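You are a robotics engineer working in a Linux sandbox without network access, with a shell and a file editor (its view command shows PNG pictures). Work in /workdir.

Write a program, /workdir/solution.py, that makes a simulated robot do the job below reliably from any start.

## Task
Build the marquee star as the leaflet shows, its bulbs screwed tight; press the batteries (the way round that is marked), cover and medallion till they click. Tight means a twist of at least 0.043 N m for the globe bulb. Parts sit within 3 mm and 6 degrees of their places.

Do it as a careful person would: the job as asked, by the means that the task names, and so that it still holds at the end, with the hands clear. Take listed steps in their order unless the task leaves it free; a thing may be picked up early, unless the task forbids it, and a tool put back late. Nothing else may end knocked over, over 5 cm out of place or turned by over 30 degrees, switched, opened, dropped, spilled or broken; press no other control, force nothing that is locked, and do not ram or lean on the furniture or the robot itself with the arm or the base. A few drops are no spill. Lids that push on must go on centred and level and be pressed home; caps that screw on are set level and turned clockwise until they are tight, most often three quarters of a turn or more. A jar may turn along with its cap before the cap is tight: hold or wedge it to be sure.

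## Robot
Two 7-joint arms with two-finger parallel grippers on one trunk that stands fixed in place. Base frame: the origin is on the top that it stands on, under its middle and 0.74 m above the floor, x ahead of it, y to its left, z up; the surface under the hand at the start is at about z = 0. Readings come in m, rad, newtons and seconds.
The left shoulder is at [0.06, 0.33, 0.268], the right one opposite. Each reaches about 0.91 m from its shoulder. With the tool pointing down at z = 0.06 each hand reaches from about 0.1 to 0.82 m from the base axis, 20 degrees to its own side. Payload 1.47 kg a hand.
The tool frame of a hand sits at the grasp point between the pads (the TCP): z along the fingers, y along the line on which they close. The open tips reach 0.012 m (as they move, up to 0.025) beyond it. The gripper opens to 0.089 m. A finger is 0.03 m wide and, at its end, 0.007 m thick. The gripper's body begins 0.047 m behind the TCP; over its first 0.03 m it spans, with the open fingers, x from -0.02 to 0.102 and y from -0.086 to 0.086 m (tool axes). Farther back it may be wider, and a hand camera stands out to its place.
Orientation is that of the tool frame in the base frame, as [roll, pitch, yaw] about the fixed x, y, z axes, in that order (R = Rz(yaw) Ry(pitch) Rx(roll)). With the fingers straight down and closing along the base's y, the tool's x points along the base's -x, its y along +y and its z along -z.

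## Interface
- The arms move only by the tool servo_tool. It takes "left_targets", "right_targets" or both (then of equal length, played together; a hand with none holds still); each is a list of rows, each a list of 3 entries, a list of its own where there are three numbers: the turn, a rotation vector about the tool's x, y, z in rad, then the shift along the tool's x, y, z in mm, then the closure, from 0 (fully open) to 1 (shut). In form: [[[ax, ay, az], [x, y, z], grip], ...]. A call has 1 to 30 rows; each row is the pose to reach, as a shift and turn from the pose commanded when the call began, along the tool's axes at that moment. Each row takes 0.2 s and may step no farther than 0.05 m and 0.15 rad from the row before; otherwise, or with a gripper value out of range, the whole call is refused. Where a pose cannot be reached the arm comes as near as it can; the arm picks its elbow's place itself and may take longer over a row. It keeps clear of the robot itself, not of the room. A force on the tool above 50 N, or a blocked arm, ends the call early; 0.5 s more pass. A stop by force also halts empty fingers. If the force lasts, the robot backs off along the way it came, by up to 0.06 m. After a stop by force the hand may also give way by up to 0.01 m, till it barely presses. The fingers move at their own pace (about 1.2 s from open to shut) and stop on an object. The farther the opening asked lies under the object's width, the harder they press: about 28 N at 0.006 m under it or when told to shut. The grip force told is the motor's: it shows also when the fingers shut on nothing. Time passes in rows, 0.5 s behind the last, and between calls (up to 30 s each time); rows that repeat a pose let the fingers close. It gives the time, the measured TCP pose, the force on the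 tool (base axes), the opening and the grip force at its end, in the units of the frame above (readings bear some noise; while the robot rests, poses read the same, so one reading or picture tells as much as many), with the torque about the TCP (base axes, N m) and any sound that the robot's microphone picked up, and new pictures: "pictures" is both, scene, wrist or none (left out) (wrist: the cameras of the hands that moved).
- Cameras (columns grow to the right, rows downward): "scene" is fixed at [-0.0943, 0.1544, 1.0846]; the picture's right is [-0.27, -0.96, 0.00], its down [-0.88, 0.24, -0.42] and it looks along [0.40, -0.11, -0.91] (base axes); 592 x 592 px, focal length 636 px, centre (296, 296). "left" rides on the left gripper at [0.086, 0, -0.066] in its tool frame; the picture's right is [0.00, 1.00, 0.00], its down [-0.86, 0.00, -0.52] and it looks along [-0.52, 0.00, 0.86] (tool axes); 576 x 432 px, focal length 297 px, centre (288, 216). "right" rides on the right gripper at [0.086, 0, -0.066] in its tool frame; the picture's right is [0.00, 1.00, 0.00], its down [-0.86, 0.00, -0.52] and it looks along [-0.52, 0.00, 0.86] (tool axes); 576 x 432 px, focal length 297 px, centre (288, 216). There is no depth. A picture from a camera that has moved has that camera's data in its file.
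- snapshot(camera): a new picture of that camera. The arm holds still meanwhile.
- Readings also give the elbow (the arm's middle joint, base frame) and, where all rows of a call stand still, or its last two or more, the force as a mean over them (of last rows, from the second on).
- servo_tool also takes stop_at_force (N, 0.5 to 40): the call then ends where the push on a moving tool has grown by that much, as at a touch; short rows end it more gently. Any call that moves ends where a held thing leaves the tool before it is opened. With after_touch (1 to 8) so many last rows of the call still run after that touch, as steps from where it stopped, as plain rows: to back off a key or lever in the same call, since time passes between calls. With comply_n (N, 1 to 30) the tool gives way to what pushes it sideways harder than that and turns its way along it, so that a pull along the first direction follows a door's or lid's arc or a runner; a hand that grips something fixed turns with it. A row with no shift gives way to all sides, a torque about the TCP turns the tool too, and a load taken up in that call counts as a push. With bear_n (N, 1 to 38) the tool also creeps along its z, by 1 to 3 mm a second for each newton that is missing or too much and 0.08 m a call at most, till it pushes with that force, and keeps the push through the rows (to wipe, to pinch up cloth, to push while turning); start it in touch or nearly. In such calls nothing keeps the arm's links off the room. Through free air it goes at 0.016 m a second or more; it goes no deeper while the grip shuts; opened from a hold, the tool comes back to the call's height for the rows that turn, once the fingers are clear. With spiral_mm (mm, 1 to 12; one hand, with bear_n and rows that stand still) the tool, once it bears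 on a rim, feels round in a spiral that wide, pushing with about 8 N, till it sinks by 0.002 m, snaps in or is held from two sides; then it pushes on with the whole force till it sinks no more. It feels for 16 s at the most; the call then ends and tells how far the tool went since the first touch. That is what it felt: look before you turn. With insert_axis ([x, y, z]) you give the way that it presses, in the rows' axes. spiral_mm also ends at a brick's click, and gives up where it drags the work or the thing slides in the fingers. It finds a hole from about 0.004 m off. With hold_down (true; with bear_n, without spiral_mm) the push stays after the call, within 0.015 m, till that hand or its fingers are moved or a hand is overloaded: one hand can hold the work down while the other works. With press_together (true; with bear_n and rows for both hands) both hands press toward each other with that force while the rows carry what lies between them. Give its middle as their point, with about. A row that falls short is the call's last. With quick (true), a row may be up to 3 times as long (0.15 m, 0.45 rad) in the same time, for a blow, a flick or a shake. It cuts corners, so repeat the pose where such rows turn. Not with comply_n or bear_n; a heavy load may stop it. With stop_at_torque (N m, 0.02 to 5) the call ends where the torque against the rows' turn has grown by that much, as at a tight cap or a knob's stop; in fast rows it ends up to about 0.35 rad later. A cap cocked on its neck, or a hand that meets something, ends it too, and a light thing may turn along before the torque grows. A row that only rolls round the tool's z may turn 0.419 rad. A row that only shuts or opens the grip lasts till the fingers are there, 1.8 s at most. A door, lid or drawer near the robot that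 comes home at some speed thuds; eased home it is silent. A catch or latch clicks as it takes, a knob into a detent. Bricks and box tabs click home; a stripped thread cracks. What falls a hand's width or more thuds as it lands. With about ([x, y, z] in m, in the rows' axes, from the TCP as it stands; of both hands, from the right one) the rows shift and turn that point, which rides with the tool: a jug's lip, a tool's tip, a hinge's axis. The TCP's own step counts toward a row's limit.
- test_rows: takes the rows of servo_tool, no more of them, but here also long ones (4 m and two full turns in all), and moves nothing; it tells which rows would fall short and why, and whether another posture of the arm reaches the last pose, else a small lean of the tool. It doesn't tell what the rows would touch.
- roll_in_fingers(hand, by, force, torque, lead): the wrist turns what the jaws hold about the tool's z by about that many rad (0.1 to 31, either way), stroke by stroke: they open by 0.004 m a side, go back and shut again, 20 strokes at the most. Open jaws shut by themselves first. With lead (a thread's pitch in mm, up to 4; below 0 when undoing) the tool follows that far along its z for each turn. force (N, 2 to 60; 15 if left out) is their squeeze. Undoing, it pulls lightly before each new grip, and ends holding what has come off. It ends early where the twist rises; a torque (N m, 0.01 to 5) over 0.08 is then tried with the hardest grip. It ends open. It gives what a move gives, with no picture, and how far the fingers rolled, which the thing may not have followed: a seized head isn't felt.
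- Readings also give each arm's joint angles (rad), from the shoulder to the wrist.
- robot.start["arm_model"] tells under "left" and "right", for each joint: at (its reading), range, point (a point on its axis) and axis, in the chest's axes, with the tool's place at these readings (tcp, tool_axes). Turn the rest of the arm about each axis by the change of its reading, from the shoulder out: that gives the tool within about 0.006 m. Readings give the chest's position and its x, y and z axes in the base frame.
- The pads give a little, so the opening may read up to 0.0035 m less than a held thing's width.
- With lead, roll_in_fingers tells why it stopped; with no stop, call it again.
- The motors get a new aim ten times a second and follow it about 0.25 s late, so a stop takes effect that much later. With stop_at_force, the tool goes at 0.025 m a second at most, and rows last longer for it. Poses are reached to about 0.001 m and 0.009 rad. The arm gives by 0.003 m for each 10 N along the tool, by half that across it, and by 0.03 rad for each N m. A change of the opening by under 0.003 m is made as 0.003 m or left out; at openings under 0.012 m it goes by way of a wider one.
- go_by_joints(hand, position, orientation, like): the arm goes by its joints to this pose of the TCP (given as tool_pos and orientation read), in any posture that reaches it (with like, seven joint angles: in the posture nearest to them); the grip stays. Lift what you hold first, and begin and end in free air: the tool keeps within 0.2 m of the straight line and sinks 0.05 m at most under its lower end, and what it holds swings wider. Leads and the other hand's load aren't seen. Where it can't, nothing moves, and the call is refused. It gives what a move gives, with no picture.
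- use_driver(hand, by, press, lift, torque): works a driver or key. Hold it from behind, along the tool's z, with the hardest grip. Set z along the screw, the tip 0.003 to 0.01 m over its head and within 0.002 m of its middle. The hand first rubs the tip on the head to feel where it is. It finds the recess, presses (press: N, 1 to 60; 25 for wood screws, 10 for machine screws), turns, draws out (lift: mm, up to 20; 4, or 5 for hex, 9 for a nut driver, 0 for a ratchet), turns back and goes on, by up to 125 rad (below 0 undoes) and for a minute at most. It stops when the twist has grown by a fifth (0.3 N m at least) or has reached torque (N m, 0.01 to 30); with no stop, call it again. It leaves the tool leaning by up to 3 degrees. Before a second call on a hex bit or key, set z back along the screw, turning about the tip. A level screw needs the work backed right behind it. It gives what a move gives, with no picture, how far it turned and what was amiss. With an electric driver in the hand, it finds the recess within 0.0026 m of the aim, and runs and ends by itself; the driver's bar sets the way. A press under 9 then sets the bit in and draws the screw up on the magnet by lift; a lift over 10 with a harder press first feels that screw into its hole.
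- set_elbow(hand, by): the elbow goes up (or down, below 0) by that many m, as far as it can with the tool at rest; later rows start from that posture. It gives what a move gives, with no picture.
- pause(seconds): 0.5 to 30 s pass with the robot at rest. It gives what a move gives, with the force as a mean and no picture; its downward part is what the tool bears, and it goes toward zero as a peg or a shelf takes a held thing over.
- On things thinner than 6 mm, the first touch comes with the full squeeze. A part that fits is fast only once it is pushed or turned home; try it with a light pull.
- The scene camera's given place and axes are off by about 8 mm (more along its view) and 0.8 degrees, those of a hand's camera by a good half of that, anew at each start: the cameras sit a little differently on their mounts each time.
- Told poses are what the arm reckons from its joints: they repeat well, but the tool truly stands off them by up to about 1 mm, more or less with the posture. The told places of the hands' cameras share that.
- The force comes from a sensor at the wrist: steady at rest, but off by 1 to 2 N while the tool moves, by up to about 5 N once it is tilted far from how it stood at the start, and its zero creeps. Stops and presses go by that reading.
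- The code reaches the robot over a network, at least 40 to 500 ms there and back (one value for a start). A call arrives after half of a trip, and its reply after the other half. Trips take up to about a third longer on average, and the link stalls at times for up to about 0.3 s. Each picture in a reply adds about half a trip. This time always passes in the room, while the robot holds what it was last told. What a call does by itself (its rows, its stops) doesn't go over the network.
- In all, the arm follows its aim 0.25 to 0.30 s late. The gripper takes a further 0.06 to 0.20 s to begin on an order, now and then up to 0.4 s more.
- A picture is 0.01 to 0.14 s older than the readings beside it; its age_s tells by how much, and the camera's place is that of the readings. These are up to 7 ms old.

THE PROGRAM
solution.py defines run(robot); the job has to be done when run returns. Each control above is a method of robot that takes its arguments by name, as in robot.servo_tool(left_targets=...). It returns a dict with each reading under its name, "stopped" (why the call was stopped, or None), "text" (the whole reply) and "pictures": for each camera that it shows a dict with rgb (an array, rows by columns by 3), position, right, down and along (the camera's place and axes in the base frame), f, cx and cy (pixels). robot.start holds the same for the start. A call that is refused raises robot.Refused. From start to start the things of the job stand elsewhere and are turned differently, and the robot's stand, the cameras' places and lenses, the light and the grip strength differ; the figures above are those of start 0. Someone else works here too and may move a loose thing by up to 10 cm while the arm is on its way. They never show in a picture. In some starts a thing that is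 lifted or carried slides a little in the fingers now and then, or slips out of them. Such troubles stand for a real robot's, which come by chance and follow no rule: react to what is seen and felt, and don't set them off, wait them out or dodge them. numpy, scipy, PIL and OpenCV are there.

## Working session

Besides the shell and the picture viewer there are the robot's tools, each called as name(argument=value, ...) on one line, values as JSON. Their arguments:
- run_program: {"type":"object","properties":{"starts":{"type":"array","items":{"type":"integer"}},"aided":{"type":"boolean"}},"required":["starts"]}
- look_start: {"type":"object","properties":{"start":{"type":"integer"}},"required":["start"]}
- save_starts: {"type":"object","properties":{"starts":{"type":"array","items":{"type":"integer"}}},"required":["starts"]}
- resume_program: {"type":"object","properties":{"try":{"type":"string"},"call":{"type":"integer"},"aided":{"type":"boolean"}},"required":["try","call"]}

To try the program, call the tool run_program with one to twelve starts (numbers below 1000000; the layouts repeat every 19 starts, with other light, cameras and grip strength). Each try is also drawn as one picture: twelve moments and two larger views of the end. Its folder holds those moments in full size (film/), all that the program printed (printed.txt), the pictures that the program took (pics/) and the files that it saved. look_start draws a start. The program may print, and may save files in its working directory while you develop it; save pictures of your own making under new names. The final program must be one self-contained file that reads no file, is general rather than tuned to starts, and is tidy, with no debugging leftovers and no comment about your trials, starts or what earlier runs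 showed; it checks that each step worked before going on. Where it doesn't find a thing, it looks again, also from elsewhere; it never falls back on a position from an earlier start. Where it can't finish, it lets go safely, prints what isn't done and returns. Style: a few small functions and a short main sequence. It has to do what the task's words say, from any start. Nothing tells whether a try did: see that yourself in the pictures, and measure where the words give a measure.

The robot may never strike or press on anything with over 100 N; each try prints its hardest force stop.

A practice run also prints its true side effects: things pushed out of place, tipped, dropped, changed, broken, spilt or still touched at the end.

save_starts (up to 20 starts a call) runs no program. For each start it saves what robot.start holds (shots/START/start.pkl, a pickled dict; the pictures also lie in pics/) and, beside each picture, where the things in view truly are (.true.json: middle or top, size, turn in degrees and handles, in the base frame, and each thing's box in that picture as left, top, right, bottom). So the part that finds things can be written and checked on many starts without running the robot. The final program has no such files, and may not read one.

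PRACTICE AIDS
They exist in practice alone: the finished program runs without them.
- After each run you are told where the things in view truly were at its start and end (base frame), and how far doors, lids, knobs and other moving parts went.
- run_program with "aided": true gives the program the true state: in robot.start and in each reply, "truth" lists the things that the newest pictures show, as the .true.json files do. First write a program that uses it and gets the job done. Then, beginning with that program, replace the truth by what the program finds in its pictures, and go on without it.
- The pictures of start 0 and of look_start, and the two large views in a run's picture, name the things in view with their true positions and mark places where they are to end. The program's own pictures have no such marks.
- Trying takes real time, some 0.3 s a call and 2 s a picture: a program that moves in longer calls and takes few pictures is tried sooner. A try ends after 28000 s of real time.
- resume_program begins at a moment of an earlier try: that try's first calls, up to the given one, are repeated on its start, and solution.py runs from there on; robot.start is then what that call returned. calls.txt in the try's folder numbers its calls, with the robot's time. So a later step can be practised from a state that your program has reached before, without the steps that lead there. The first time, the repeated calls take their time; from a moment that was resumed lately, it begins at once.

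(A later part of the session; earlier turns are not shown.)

View /workdir/tmp/m.png

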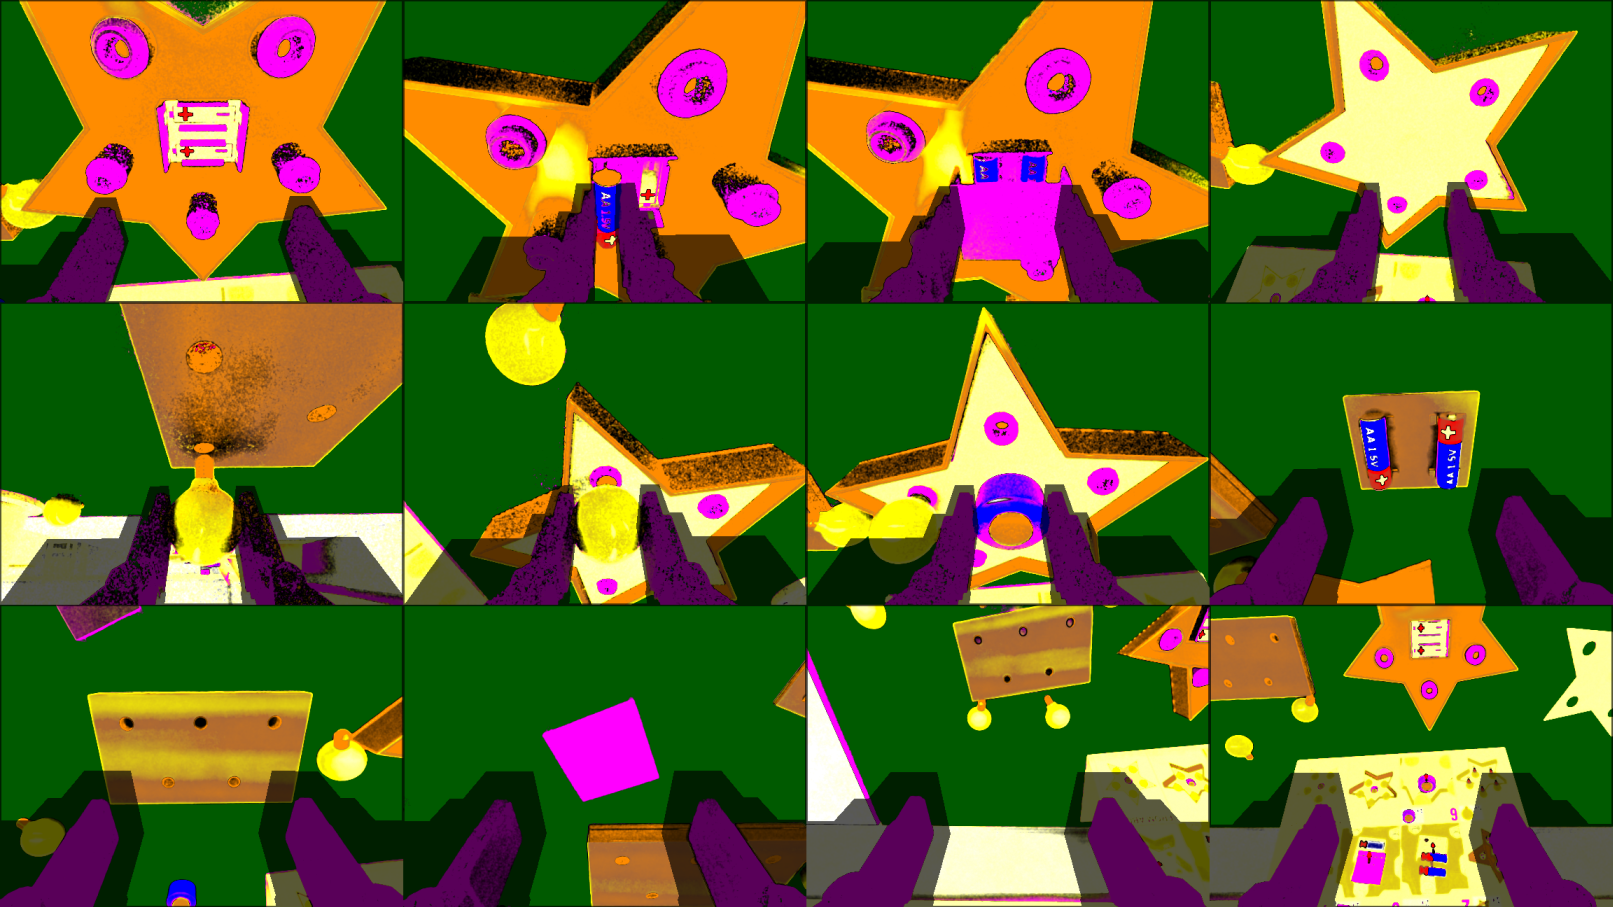

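```bash
cd /workdir && ls && wc -l src/*.py dev/*.py
```

```text
dev
pics
runs
shots
solution.py
src
start0
tmp
  108 src/a_geometry.py
  160 src/b_arm.py
  176 src/c_parts.py
  201 src/d_vision.py
  138 src/e_plan.py
   45 dev/base0.py
   32 dev/exp0.py
   33 dev/kin0.py
   30 dev/lib.py
   23 dev/rec.py
   63 dev/vis0.py
 1009 total
```

```bash
cd /workdir && cat src/a_geometry.py src/b_arm.py
```

```text
"""Builds the marquee star: batteries, cover, face, five bulbs, medallion.

Lengths are in metres and angles in radians. A pose is a 4 x 4 matrix; most functions take stacks of them.
"""
from collections import namedtuple

import cv2
import numpy as np
from numpy.linalg import inv, norm
from scipy import ndimage
from scipy.spatial import ConvexHull
from scipy.spatial.distance import cdist
from scipy.spatial.transform import Rotation


class Setback(Exception):
    """A step did not work out; it may be tried again."""


# ---------------------------------------------------------------- geometry

def vectors(x=0.0, y=0.0, z=0.0):
    return np.stack(np.broadcast_arrays(x, y, z), -1).astype(float)


def frame(position=(0, 0, 0), rotvec=(0, 0, 0)):
    position, rotvec = np.broadcast_arrays(np.asarray(position, float), np.asarray(rotvec, float))
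    pose = np.zeros(position.shape[:-1] + (4, 4))
    pose[..., :3, :3] = Rotation.from_rotvec(np.array(rotvec).reshape(-1, 3)).as_matrix().reshape(pose[..., :3, :3].shape)
    pose[..., :3, 3] = position
    pose[..., 3, 3] = 1
    return pose


def shift(x=0.0, y=0.0, z=0.0):
    return frame(vectors(x, y, z))


def turn(x=0.0, y=0.0, z=0.0):
    return frame(rotvec=vectors(x, y, z))


def spot(pose):
    return pose[..., :3, 3]


def rotvec(pose):
    return Rotation.from_matrix(pose[..., :3, :3]).as_rotvec()


def heading(pose):
    return np.arctan2(pose[..., 1, 0], pose[..., 0, 0])


def apply(pose, points):
    return points @ np.swapaxes(pose[..., :3, :3], -1, -2) + pose[..., None, :3, 3]


def combine(*stacks):
    """Every product of one pose from each stack."""
    poses = np.eye(4)[None]
    for stack in stacks:
        poses = (poses[:, None] @ np.reshape(stack, (-1, 4, 4))).reshape(-1, 4, 4)
    return poses


def unit(vector):
    return vector / np.maximum(norm(vector, axis=-1, keepdims=True), 1e-12)


def around(count):
    return np.arange(count) * 2 * np.pi / count


def ring(radius, z, count=24):
    return vectors(radius * np.cos(around(count)), radius * np.sin(around(count)), z)


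def star(outer, inner, z):
    return ring(np.array([outer, inner] * 5), z, 10)


def rectangle(half_x, half_y, z):
    return vectors(half_x * np.array([1, -1, -1, 1]), half_y * np.array([1, 1, -1, -1]), z)


def grid(x, y, z):
    return vectors(*np.meshgrid(x, y, z)).reshape(-1, 3)


def sheet(half_x, half_y, z, step=0.006):
    return grid(*(np.linspace(-half, half, int(2 * half / step) + 2) for half in (half_x, half_y)), z)


def sides(corners, step):
    """Points along a closed polygon, and its direction at each."""
    points, directions = [], []
    for start, end in zip(corners, np.roll(corners, -1, 0)):
        count = max(1, round(norm(end - start) / step))
        points.append(start + np.outer((np.arange(count) + 0.5) / count, end - start))
        directions.append(np.tile(unit(end - start), (count, 1)))
    return np.vstack(points), np.vstack(directions)


def spheres(points, radius=0.0):
    return np.c_[points, np.broadcast_to(radius, len(points))]


# ---------------------------------------------------------------- the robot

FULL_OPENING = 0.0887
DOWN = turn(y=np.pi)
CAMERA = frame((0.086, 0, -0.066), (0, -0.541, 0))
PARKED = np.array([0.45, 0.0, 0, 0.8, 0, 1.2, 0])
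LINK_RADII = np.array([.11, .08, .065, .065, .065, .07, .065, .06, .06, .06, .055, .05, .06, .06])
POST = np.vstack([spheres(ring(0.035, 0.025, 12) - (0.01, 0, 0), 0.025),
                  spheres(sheet(0.085, 0.012, 0.085, 0.015) - (0.028, 0, 0), 0.022),
                  spheres(np.linspace((-0.015, 0, 0.12), (-0.17, 0, 0.85), 26), 0.035)])


def fingertip(opening):
    """How far the fingertips reach beyond the TCP; the fingers swing on a parallelogram."""
    return np.sqrt(0.055 ** 2 - (opening / 2 - 0.0089) ** 2) - 0.0297


def hand_boxes(opening):
    """The hand as boxes (lowest corner, highest corner) on its +y side; it is symmetric."""
    tip, pad = fingertip(opening), opening / 2
    return np.array([[(-.016, pad, tip - .02), (.016, pad + .008, tip)],
                     [(-.016, pad, tip - .036), (.016, pad + .014, tip - .02)],
                     [(-.02, pad, tip - .1), (.02, pad + .04, tip - .036)],
                     [(-.03, -.055, -.077), (.04, .055, -.047)],
                     [(-.045, -.06, -.15), (.045, .06, -.077)],
                     [(0, -.025, -.105), (.105, .025, -.047)]])


def corners(boxes):
    both = np.concatenate([boxes, boxes * (1, -1, 1)])
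    return np.array([grid(*box.T) for box in both])


class Chain:
    """Kinematics of one arm."""

    def __init__(self, model, chest):
        self.zero = np.array(model["at"])
        self.limits = np.array(model["range"])
        self.points = apply(chest, np.array(model["point"]))
        self.axes = unit(np.array(model["axis"])) @ chest[:3, :3].T
        self.tool = chest @ frame(model["tcp"], Rotation.from_matrix(np.array(model["tool_axes"]).T).as_rotvec())
        self.shoulder = self.points[0]

    def forward(self, joints):
        """Tool poses, and a point on and the axis of each joint."""
        pose, points, axes = np.tile(np.eye(4), (len(joints), 1, 1)), [], []
        for point, axis, angle in zip(self.points, self.axes, (joints - self.zero).T[..., None, None]):
            points.append(pose[:, :3, :3] @ point + spot(pose))
            axes.append(pose[:, :3, :3] @ axis)
            cross = np.cross(np.eye(3), axis)
            pose[:, :3, :3] = pose[:, :3, :3] @ (np.eye(3) + np.sin(angle) * cross + (1 - np.cos(angle)) * (cross @ cross))
            pose[:, :3, 3] = points[-1] - pose[:, :3, :3] @ point
        return pose @ self.tool, np.stack(points, 1), np.stack(axes, 1)

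    def solve(self, poses, seeds):
        """Joint angles near the seeds, and whether they reach the poses."""
        joints, low, high = seeds.copy(), self.limits[:, 0] + 0.06, self.limits[:, 1] - 0.06
        low[3] = 0.55
        for damping in np.geomspace(3e-3, 1e-5, 22):
            tool, points, axes = self.forward(joints)
            error = np.c_[spot(poses) - spot(tool), 0.3 * (poses[:, :3, 2] - tool[:, :3, 2])]
            jacobian = np.concatenate([np.cross(axes, spot(tool)[:, None] - points),
                                       0.3 * np.cross(axes, tool[:, None, :3, 2])], -1)
            square = jacobian.transpose(0, 2, 1) @ jacobian + damping * np.eye(6)
            step = (jacobian @ np.linalg.solve(square, error[..., None]))[..., 0]
            joints = np.clip(joints + step / np.maximum(1, abs(step).max(1, keepdims=True) / 0.5), low, high)
        roll = heading(inv(tool) @ poses) * np.sign((axes[:, 6] * tool[:, :3, 2]).sum(1))
        joints[:, 6] = (joints[:, 6] + roll + np.pi) % (2 * np.pi) - np.pi
        return joints, (norm(error, axis=1) < 1e-3) & (abs(joints[:, 6]) < high[6])

    def seeds(self, poses, swivel):
        wrist = spot(poses @ shift(z=-0.25)) - self.shoulder
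        joints = np.tile([swivel, -0.3, -swivel, 2.1, 0, 0.9, 0], (len(poses), 1))
        joints[:, 0] += self.axes[0, 2] * np.arctan2(wrist[:, 1], wrist[:, 0])
        return joints

    def strain(self, joints):
        """A cost for postures that are near a joint's end, stretched out or low at the elbow."""
        room = np.minimum(joints - self.limits[:, 0], self.limits[:, 1] - joints)
        room[:, 3] = np.minimum(room[:, 3], joints[:, 3] - 0.55)
        drop = 0.3 - (self.forward(joints)[1][:, 3, 2] - self.shoulder[2])
        return (np.maximum(0, 1 - room / 0.4) ** 2).sum(1) + 0.1 * joints[:, 2] ** 2 + 0.03 * joints[:, 4] ** 2 + drop

    def links(self, joints):
        """Centres of the spheres (LINK_RADII) that hold the links from the shoulder to the flange, and the elbow's sides."""
        tool, points, axes = self.forward(joints)
        knots = np.stack([points[:, 0], points[:, 3], points[:, 5], points[:, 6], spot(tool @ shift(z=-0.19))], 1)
        place = np.array([0, .25, .5, .75, 1, 1.2, 1.4, 1.6, 1.8, 2, 3, 4])
        weights = np.maximum(0, 1 - abs(place[:, None] - np.arange(5)))
        elbow = points[:, 3:4] + np.array([[-0.075], [0.075]]) * axes[:, 3:4]
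        return np.concatenate([weights @ knots, elbow], 1)


class Arm:
    """One arm: its commands and its latest readings."""

    def __init__(self, robot, name):
        self.robot, self.name = robot, name
        chest = frame(robot.start["chest position"],
                      Rotation.from_matrix(np.array(robot.start["chest axes"]).T).as_rotvec())
        self.chain = Chain(robot.start["arm_model"][name], chest)
        self.mount, self.doubt = np.eye(4), 0.008
        self.load, self.hold = None, None
        self.read(robot.start)
        self.aim, self.opening = self.pose, self.width

    def read(self, reply):
        self.reply = reply
        self.pose = frame(reply[self.name + "_tool_pos"],
                          Rotation.from_euler("xyz", reply[self.name + "_orientation"]).as_rotvec())
        self.joints = np.array(reply[self.name + "_joint angles"])
        self.width = reply[self.name + "_gripper_width"]

    def body(self):
        column = np.linspace(self.chain.shoulder * (1, 1, 0), self.chain.shoulder, 9)
        return np.vstack([spheres(column, 0.055), spheres(ring(0.06, 0, 16) + column[0], 0.012),
                          spheres(self.chain.links(self.joints[None])[0], LINK_RADII),
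                          spheres(apply(self.pose, vectors(z=(-0.13, -0.08, -0.03))), 0.09)])

    def servo(self, goal, count, **options):
        """Plays rows on the straight line to the goal; returns why they were stopped, if they were."""
        start = self.aim
        step = inv(start) @ goal
        closure = float(np.clip(1 - self.opening / FULL_OPENING, 0, 1))
        rows = [[list(rotvec(step) * part), list(spot(step) * part * 1000), closure]
                for part in np.arange(1, count + 1) / count]
        self.read(self.robot.servo_tool(**{self.name + "_targets": rows}, **options))
        self.aim = goal
        if self.reply["stopped"] or "bear_n" in options:
            way = np.array([0, 0, 1.0]) if "bear_n" in options else unit(spot(goal) - spot(start))
            self.aim = frame(way * (way @ (spot(self.pose) - spot(goal)))) @ goal
        miss = inv(self.aim) @ self.pose
        if norm(spot(miss)) > 0.004 or norm(rotvec(miss)) > 0.025:
            self.aim = self.pose
        return self.reply["stopped"]

    def move(self, goal, pace=0.025, **options):
        step = inv(self.aim) @ goal
        count = max(norm(spot(step)) / pace, norm(rotvec(step)) / 0.1)
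        return self.servo(goal, int(np.clip(np.ceil(count), 1, 30)), **options)

    def reach(self, goal, **options):
        stopped = self.move(goal, **options)
        if stopped or norm(spot(self.pose) - spot(goal)) > 0.004:
            raise Setback(f"the {self.name} hand did not get there: {stopped}")

    def set_opening(self, opening):
        self.opening = opening
        self.servo(self.aim, 1)

    def swing(self, joints):
        goal = self.chain.forward(joints[None])[0][0]
        self.read(self.robot.go_by_joints(hand=self.name, position=list(spot(goal)), like=list(joints),
                                          orientation=list(Rotation.from_matrix(goal[:3, :3]).as_euler("xyz"))))
        self.aim = self.pose if self.reply["stopped"] else goal
        if self.reply["stopped"]:
            raise Setback(f"the {self.name} arm was stopped: {self.reply['stopped']}")
```

```bash
cd /workdir && cat src/c_parts.py src/d_vision.py
```

```text
# ---------------------------------------------------------------- the parts

# solid:   spheres that fill the thing, to keep clear of it
# probes:  groups (colour, whether it should show, points) that tell it in a picture; the first is its middle
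# edges:   gives, for an eye point, groups (points, directions, the colour that is stronger inside or None)
# step:    how finely to search for it; turns: the yaws to try; heights: where its origin may rest
Kind = namedtuple("Kind", "name solid probes edges step turns heights")

RED, BLUE, DARKER = np.array([1, 0, 0]), np.array([0, 0, 1]), np.array([0, -1, 0])
FIFTHS = turn(z=around(5))
SOCKETS = ring(0.072, 0, 5)
HOLES = np.array([(-.0665, .03, 0), (0, .03, 0), (.0665, .03, 0), (-.0333, -.03, 0), (.0333, -.03, 0)])
SLOTS = shift(x=(-0.015, 0.015), z=0.0135) @ turn(z=-np.pi / 2)
GLOBE = 0.02


def copies(points, places):
    return (points + places[:, None]).reshape(-1, 3)


def circle(radius, z, places=np.zeros((1, 3)), count=24):
    """Edge points of level circles; a negative radius makes holes."""
    return copies(ring(abs(radius), z, count), places), np.tile(np.cross((0, 0, radius), ring(1, 0, count)), (len(places), 1))


def silhouette(points, eye, step=0.003):
    """The outline of the convex hull of the points as it is seen from the eye."""
    sight = unit(points.mean(0) - eye)
    across = unit(np.cross(sight, (0.3, 0.5, 0.1)))
    rays = (points - eye) / ((points - eye) @ sight)[:, None]
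    return sides(points[ConvexHull(rays @ np.c_[across, np.cross(across, sight)]).vertices], step)


def shell_edges(eye):
    return [(*sides(star(0.1345, 0.0677, 0.042), 0.006), RED)]


def face_edges(eye):
    return [(*sides(star(0.125, 0.063, 0.0025), 0.006), BLUE), (*circle(-0.011, 0.0025, SOCKETS, 12), BLUE)]


def holder_edges(eye):
    return [(*sides(rectangle(0.095, 0.055, 0.019), 0.008), RED), (*circle(-0.0065, 0.019, HOLES, 12), RED)]


def cover_edges(eye):
    skirts = [np.vstack([rectangle(0.029, 0.0012, 0.016), rectangle(0.029, 0.0003, 0)]) + (0, y, 0) for y in (-0.0278, 0.0278)]
    shapes = [rectangle(0.029, 0.029, 0.016), *skirts]
    shapes[0] = np.vstack([shapes[0], shapes[0] - (0, 0, 0.002)])
    groups = []
    for shape in shapes:
        points, directions = silhouette(shape, eye, 0.002)
        for other in (other for other in shapes if other is not shape):
            rim, along = silhouette(other, eye, 1)
            shown = ((points - eye) @ unit(np.cross(rim - eye, along)).T).max(1) > 0.0005
            points, directions = points[shown], directions[shown]
        groups.append((points, directions, DARKER))
    return groups


def medallion_edges(eye):
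    body = np.vstack([ring(0.0207, 0, 48), ring(0.0207, 0.021, 48)])
    return [(*silhouette(body, eye), None), (*silhouette(np.vstack([ring(0.0115, 0.025, 36), ring(0.0115, 0.023, 36)]), eye), RED)]


def battery_edges(eye):
    bands = [apply(turn(y=np.pi / 2), ring(0.007, x)) for x in (-0.025, 0.0238, 0.0095)]
    groups = [(*silhouette(np.vstack(bands[:2]), eye), None)]
    for band in bands:
        outward = band * (0, 1, 1)
        shown = (unit(outward) * unit(eye - band)).sum(1) > 0.25
        groups.append((band[shown], np.cross((1, 0, 0), outward[shown]), None))
    return groups


def bulb_edges(eye):
    sight, distance = unit(eye), norm(eye)
    across = unit(np.cross(sight, (0.3, 0.5, 0.1)))
    outward = ring(1, 0, 48) @ np.array([across, np.cross(sight, across), sight])
    limb = GLOBE * (outward * np.sqrt(1 - (GLOBE / distance) ** 2) + sight * GLOBE / distance)
    stem, along = silhouette(np.vstack([ring(0.0054, 0.024), ring(0.0054, 0.0368), ring(0.003, 0.04)]), eye, 0.001)
    shown = beside_globe(stem, eye) & (stem[:, 2] > 0.0255)
    round_part = limb[:, 2] < 0.015
    return [(limb[round_part], np.cross(sight, outward)[round_part], None), (stem[shown], along[shown], None)]


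def beside_globe(points, eye):
    """Whether points, given from the globe's middle, are not behind it."""
    return (norm(np.cross(unit(points - eye), eye), axis=-1) > GLOBE + 0.001) | (points @ eye > 0)


def leaflet_plane(across, up):
    points = grid(0, across, up)
    return points + vectors(x=0.55 * points[:, 2])


LEAFLET = Kind(
    "leaflet",
    spheres(np.vstack([leaflet_plane(np.linspace(-.205, .205, 29), np.linspace(.005, .26, 20)),
                       grid(np.linspace(0.01, 0.19, 13), (-0.205, 0.205), 0),
                       grid(0.19, (-0.205, 0.205), np.linspace(0, 0.05, 5))]), 0.008),
    [("table", False, ring(0.02, 0.02, 4)),
     ("white", True, leaflet_plane(np.linspace(-0.2, 0.2, 9), 0.007)),
     ("white", True, leaflet_plane((-0.203, 0.203), np.linspace(0.02, 0.25, 5))),
     ("table", False, leaflet_plane(np.linspace(-0.18, 0.18, 4), (0.05, 0.15, 0.24))),
     ("table", True, grid(-0.012, np.linspace(-0.2, 0.2, 9), 0)),
     ("table", True, leaflet_plane((-0.225, 0.225), (0.0, 0.015)))],
    None, 0.02, around(36), (0.0,))
SHELL = Kind(
    "shell",
    spheres(np.vstack([*(sides(star(0.133, 0.0665, z), 0.005)[0] for z in (0.041, 0.027, 0.013)),
                       star(0.1335, 0.066, 0.041), copies(ring(0.0085, 0.035, 10), SOCKETS),
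                       copies(ring(0.0135, 0.027, 14), SOCKETS)]), 0.001),
    [("table", False, ring(0.05, 0.03, 10)),
     ("gold", True, sides(star(0.1305, 0.066, 0.042), 0.03)[0]),
     ("table", False, ring(0.12, 0.042, 5)),
     ("table", True, sides(star(0.155, 0.08, 0.042), 0.03)[0])],
    shell_edges, 0.012, around(50)[:10], (0.0,))
FACE = Kind(
    "face",
    spheres(np.vstack([sides(star(0.125, 0.063, 0.002), 0.006)[0], star(0.125, 0.063, 0.002), ring(0.04, 0.002),
                       ring(0.09, 0.002, 5), ring(0.013, 0.019, 12)])),
    [("white", True, ring(0.035, 0.003, 8)),
     ("white", True, sides(star(0.112, 0.056, 0.003), 0.04)[0]),
     ("white", False, sides(star(0.14, 0.071, 0.003), 0.04)[0]),
     ("white", False, copies(ring(0.005, 0.002, 3), SOCKETS))],
    face_edges, 0.01, around(50)[:10], (0.0,))
HOLDER = Kind(
    "holder", spheres(sheet(0.095, 0.055, 0.019)),
    [("wood", True, ring(0.018, 0.019, 6)),
     ("wood", True, sides(rectangle(0.089, 0.049, 0.019), 0.03)[0]),
     ("wood", False, sides(rectangle(0.106, 0.066, 0.012), 0.03)[0]),
     ("wood", False, copies(ring(0.003, 0.019, 3), HOLES))],
    holder_edges, 0.008, around(48), (0.0,))
REST = Kind(
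    "battery rest", spheres(sheet(0.035, 0.04, 0.004)),
    [("table", False, ring(0.02, 0.004, 6)),
     ("wood", True, np.vstack([grid((-.028, -.014, 0, .014, .028), (-.036, -.005, .005, .036), .004)])),
     ("table", True, sides(rectangle(0.042, 0.047, 0.002), 0.02)[0])],
    None, 0.007, around(24)[:12], (0.0,))
BATTERY = Kind(
    "battery", spheres(vectors(x=np.linspace(-0.018, 0.018, 7)), 0.007),
    [("blue", True, ring(0.003, 0.003, 4)),
     ("blue", True, grid(np.linspace(-0.021, 0.005, 5), (-0.0045, 0, 0.0045), 0.002)),
     ("red", True, grid((0.012, 0.021), (-0.0045, 0.0045), 0.002)),
     ("blue", False, sides(rectangle(0.031, 0.011, 0), 0.01)[0])],
    battery_edges, 0.003, around(36), (0.011, 0.007, 0.026))
COVER = Kind(
    "cover", spheres(np.vstack([sheet(0.029, 0.029, 0.016), sides(rectangle(0.029, 0.029, 0), 0.006)[0]])),
    [("dark", True, ring(0.015, 0.016, 6)),
     ("dark", True, sides(rectangle(0.025, 0.025, 0.016), 0.01)[0]),
     ("dark", True, rectangle(0.026, 0.026, 0.016)),
     ("dark", False, sides(rectangle(0.037, 0.037, 0.01), 0.012)[0])],
    cover_edges, 0.005, around(32)[:8], (0.0,))
MEDALLION = Kind(
    "medallion", spheres(np.vstack([ring(0.021, 0.022), ring(0.011, 0.025, 12), ring(0.021, 0)])),
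    [("blue", True, ring(0.0175, 0.022, 12)),
     ("warm", True, ring(0.008, 0.025, 8)),
     ("blue", False, ring(0.031, 0.012, 12))],
    medallion_edges, 0.004, (0.0,), (0.0,))
BULB = Kind(
    "bulb", spheres(vectors(z=(0, 0.021, 0.028, 0.035)), (GLOBE, 0.008, 0.006, 0.006)),
    [("cream", True, ring(0.008, 0, 6)),
     ("cream", True, ring(0.016, 0, 12)),
     ("cream", False, ring(0.027, 0, 16))],
    bulb_edges, 0.005, (0.0,), (0.02, 0.046))


class Thing:
    def __init__(self, kind, pose):
        self.kind, self.pose = kind, pose

    def solid(self):
        return np.c_[apply(self.pose, self.kind.solid[:, :3]), self.kind.solid[:, 3]]


# ---------------------------------------------------------------- seeing

def ramp(value, off, on):
    return np.clip((value - off) / (on - off), 0, 1)


def balanced(rgb):
    """The picture, scaled so that the green table top has one fixed colour."""
    image = rgb.astype(np.float32) + 4
    pixels = cv2.blur(image, (5, 5))[::4, ::4].reshape(-1, 3)
    green = (pixels[:, 1] > 1.12 * pixels[:, 0]) & (pixels[:, 1] > 1.05 * pixels[:, 2]) & (pixels[:, 1] > 33)
    table = np.median(pixels[green], 0) if green.mean() > 0.01 else np.float32((70, 91, 77))
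    return image / table * np.float32((0.77, 1, 0.85))


def colours(image):
    """How well each pixel matches each named colour, from 0 to 1."""
    red, green, blue = cv2.split(cv2.GaussianBlur(image, (0, 0), 0.7))
    u, v, light = np.log(red / green), np.log(blue / green), np.maximum(red, green)
    pale = ramp(u, -0.14, -0.07) * ramp(u, 0.21, 0.14)
    return {"table": ramp(u, -0.08, -0.16) * ramp(v, 0.1, 0.0) * ramp(v, -0.5, -0.35),
            "white": pale * ramp(v, -0.2, -0.11) * ramp(v, 0.2, 0.12) * ramp(light, 0.9, 1.2),
            "cream": pale * ramp(v, -0.6, -0.45) * ramp(v, 0.02, -0.08) * ramp(light, 0.6, 0.9),
            "wood": ramp(u, 0.08, 0.16) * ramp(v, -0.65, -0.5) * ramp(v, -0.05, -0.13) * ramp(light, 1.0, 1.35),
            "gold": ramp(u, -0.1, 0.02) * ramp(v, -0.3, -0.5),
            "warm": ramp(u, -0.02, 0.08) * ramp(v, -0.1, -0.25),
            "dark": ramp(u, -0.15, -0.06) * ramp(v, -0.25, -0.12) * ramp(v, 0.35, 0.22) * ramp(light, 0.95, 0.7),
            "blue": ramp(v, 0.12, 0.28) * ramp(u, 0.4, 0.25),
            "red": ramp(u, 0.35, 0.6) * ramp(v, -0.45, -0.25)}


class View:
    """A hand camera's picture, with the pixels that the robot itself or the leaflet covers."""

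    def __init__(self, picture, arm):
        axes = np.array([picture["right"], picture["down"], picture["along"]]).T
        self.told = frame(picture["position"], Rotation.from_matrix(axes).as_rotvec())
        self.arm, self.tool = arm, arm.pose
        self.focal, self.centre = picture["f"], np.array([picture["cx"], picture["cy"]]) - 0.5
        self.image = balanced(picture["rgb"])
        self.colours = colours(self.image)
        self.open = np.zeros(self.image.shape[:2], np.uint8)
        self.open[2:-2, 2:-2] = 1
        fingers = hand_boxes(arm.width)[:3] + arm.doubt * np.array([[-1], [1]])
        for box in corners(fingers):
            self.hide(apply(self.tool, box))

    @property
    def camera(self):
        return self.told @ self.arm.mount

    def pixels(self, local):
        """Where points that are given in the camera's frame lie in the picture."""
        return local[..., :2] / np.maximum(local[..., 2:], 0.005) * self.focal + self.centre

    def hide(self, points):
        outline = cv2.convexHull(self.pixels(apply(inv(self.camera), points)).clip(-9e3, 9e3).astype(np.int32))
        cv2.fillConvexPoly(self.open, outline, 0)

    def hide_spheres(self, balls):
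        local = apply(inv(self.camera), balls[:, :3])
        for centre, radius in zip(local, balls[:, 3]):
            if centre[2] > radius + 0.01:
                self.hide(apply(self.camera, centre + radius * DIRECTIONS[::40]))

    def index(self, pixels):
        height, width = self.open.shape
        return np.clip(pixels[..., 1] + 0.5, 0, height - 1).astype(int), np.clip(pixels[..., 0] + 0.5, 0, width - 1).astype(int)

    def probe(self, colour, points):
        """The colour's strength at points of the room, and the weight of each: 0 where it can't be seen."""
        local = (points - spot(self.camera)) @ self.camera[:3, :3]
        index = self.index(self.pixels(local))
        return self.colours[colour][index], self.open[index] * (0.2 / np.maximum(local[..., 2], 0.1)) ** 2

    def edges(self, kind, pose, reach):
        """Finds a model's edges (posed in the camera's frame): model points, pixels found and edge normals."""
        found, steps = [], np.arange(-reach - 2, reach + 2.1, 0.5)
        for points, directions, inside in kind.edges(spot(inv(pose))):
            pixels = self.pixels(apply(pose, points))
            along = unit(self.pixels(apply(pose, points + 1e-4 * unit(directions))) - pixels)
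            normals = np.c_[-along[:, 1], along[:, 0]]
            strips = (pixels[:, None, None] + normals[:, None, None] * steps[:, None]
                      + along[:, None, None] * np.array([-1, 0, 1])[:, None, None])
            profiles = np.stack([ndimage.map_coordinates(channel, [strips[..., 1], strips[..., 0]], order=1).mean(1)
                                 for channel in cv2.split(self.image)], -1)
            slopes = -2 * ndimage.gaussian_filter1d(profiles, 1.2, axis=1, order=1)
            strength = norm(slopes, axis=2) / 1.7 if inside is None else slopes @ inside
            rows, peak = np.arange(len(points)), (strength * np.exp(-(steps / reach) ** 2 / 2))[:, 3:-3].argmax(1) + 3
            peak = peak + (strength[rows, peak + 1] > strength[rows, peak]) - (strength[rows, peak - 1] > strength[rows, peak])
            before, top, after = (strength[rows, peak + k] for k in (-1, 0, 1))
            offsets = steps[peak] + 0.25 * np.clip((before - after) / np.minimum(before - 2 * top + after, -1e-6), -1, 1)
            edge = pixels + normals * offsets[:, None]
            shown = (self.open[self.index(pixels)] & self.open[self.index(edge)]) > 0
            edge[(top < 0.035) | (top < before) | (top < after)] = np.nan
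            found.append((points[shown], edge[shown], normals[shown]))
        return [np.vstack(part) for part in zip(*found)]


HEIGHTS = np.linspace(-1, 1, 2000)
DIRECTIONS = vectors(*np.sqrt(1 - HEIGHTS ** 2) * [f(2.39996 * np.arange(2000)) for f in (np.cos, np.sin)], HEIGHTS)


def share(views, colour, points):
    """The colour's strength at the points over all views; 0.5 where no view shows them."""
    strength, weight = np.swapaxes([view.probe(colour, points) for view in views], 0, 1)
    return ((strength * weight).sum(0) + 0.005) / (weight.sum(0) + 0.01)


def likeness(views, probes, poses):
    """How well the pictures match the probes at each pose, from 0 to 1."""
    total = 1.0
    for colour, present, points in probes:
        strength = share(views, colour, apply(poses, points)).mean(-1)
        total = total * (0.05 + 0.95 * (strength if present else 1 - strength))
    return total ** (1 / len(probes))


def nudged(pose, axes, change):
    """The pose after shifts and turns (six numbers) along the given axes, about its own origin."""
    pivot = frame(spot(pose), rotvec(axes))
    return pivot @ frame(change[..., :3], change[..., 3:6]) @ inv(pivot) @ pose


def settle(views, probes, pose, spread, axes=np.eye(4)):
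    """Climbs to the nearby pose that matches the probes best; returns it and its likeness."""
    random, spread = np.random.default_rng(0), np.asarray(spread, float)
    middle, width = np.zeros(6), np.ones(6)
    for _ in range(6):
        trials = np.vstack([middle, middle + width * random.normal(size=(300, 6))]) * (spread > 0)
        scores = likeness(views, probes, nudged(pose, axes, trials * spread))
        best = trials[np.argsort(0.004 * (trials ** 2).sum(1) - scores)[:30]]
        middle, width = best.mean(0), best.std(0) + 0.03
    pose = nudged(pose, axes, middle * spread)
    return pose, likeness(views, probes, pose)


def search(views, kind, places, heights=None, count=1):
    """The best poses (with their likeness) of a kind of thing over the places, apart from each other."""
    starts = combine(shift(z=heights or kind.heights), frame(places))
    middle = likeness(views, kind.probes[:1], starts)
    poses = combine(starts[np.argsort(-middle)[:min(2500, (middle > 0.55).sum())]], turn(z=kind.turns))
    scores = np.concatenate([likeness(views, kind.probes, part) for part in np.array_split(poses, len(poses) // 4000 + 1)])
    found = []
    while len(found) < count + 2 and scores.max(initial=0) > 0.3:
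        best = poses[scores.argmax()]
        yaw = kind.turns[1] / 2 if len(kind.turns) > 1 else 0
        found.append(settle(views, kind.probes, best, (kind.step, kind.step, 0, 0, 0, yaw)))
        scores[norm(spot(poses)[:, :2] - spot(found[-1][0])[:2], axis=1) < 0.028] = 0
        scores[norm(spot(poses)[:, :2] - spot(best)[:2], axis=1) < 0.01] = 0
    return sorted(found, key=lambda entry: -entry[1])


def fit_edges(views, kind, posed, spread, reaches):
    """Finds the unknowns for which the model, posed(unknowns) in each camera's frame, lies on the edges.

    Returns them and the share of the edge points in sight that agree.
    """
    spread = np.asarray(spread, float)
    unknowns = np.zeros(len(spread))
    for reach in reaches:
        found = [view.edges(kind, pose, reach) for view, pose in zip(views, posed(unknowns * spread))]

        def misses(values):
            return np.nan_to_num(np.concatenate([((view.pixels(apply(pose, points)) - pixels) * normals).sum(1)
                                                 for view, pose, (points, pixels, normals)
                                                 in zip(views, posed(values * spread), found)]), nan=99)

        miss = misses(unknowns)
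        slopes = np.array([misses(unknowns + 0.01 * step) - miss for step in np.eye(len(spread))]).T / 0.01
        step = np.zeros(len(spread))
        for _ in range(5):
            weighted = slopes.T / (1 + ((miss + slopes @ step) / (0.25 * reach)) ** 2) ** 2 / 0.7 ** 2
            step = -np.linalg.solve(weighted @ slopes + np.eye(len(spread)), weighted @ miss + unknowns)
        unknowns = unknowns + step
    return unknowns * spread, (abs(misses(unknowns)) < 1).sum() / max(len(miss), 25)


def refine(views, kind, pose, spread, axes=np.eye(4), reaches=(7, 5, 3, 2, 2)):
    change, support = fit_edges(views, kind, lambda change: [inv(view.camera) @ nudged(pose, axes, change) for view in views],
                                spread, reaches)
    return nudged(pose, axes, change), support


def pointing(position, direction):
    """A bulb's pose: z along its stem, y level."""
    return frame(position) @ turn(z=np.arctan2(direction[1], direction[0])) @ turn(y=np.arccos(np.clip(direction[2], -1, 1)))


def stem_direction(views, centre, directions):
    """Of the directions, that in which the pictures show a brass stem at the globe."""
    stems = directions[:, None] * np.array([0.027, 0.03, 0.033, 0.036, 0.039])[:, None]
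    beyond = directions[:, None] * np.array([0.05, 0.056])[:, None]
    score = 0
    for view in views:
        for points, colour, gain, neutral in ((stems, "gold", 1, 0.3), (beyond, "gold", -1, 0), (stems * 0.6, "gold", -0.3, 0)):
            strength, weight = view.probe(colour, centre + points)
            score = score + gain * ((strength - neutral) * weight * beside_globe(points, spot(view.camera) - centre)).sum(1)
    return unit(directions[score >= score.max() - 0.08 * abs(score.max())].mean(0))
```

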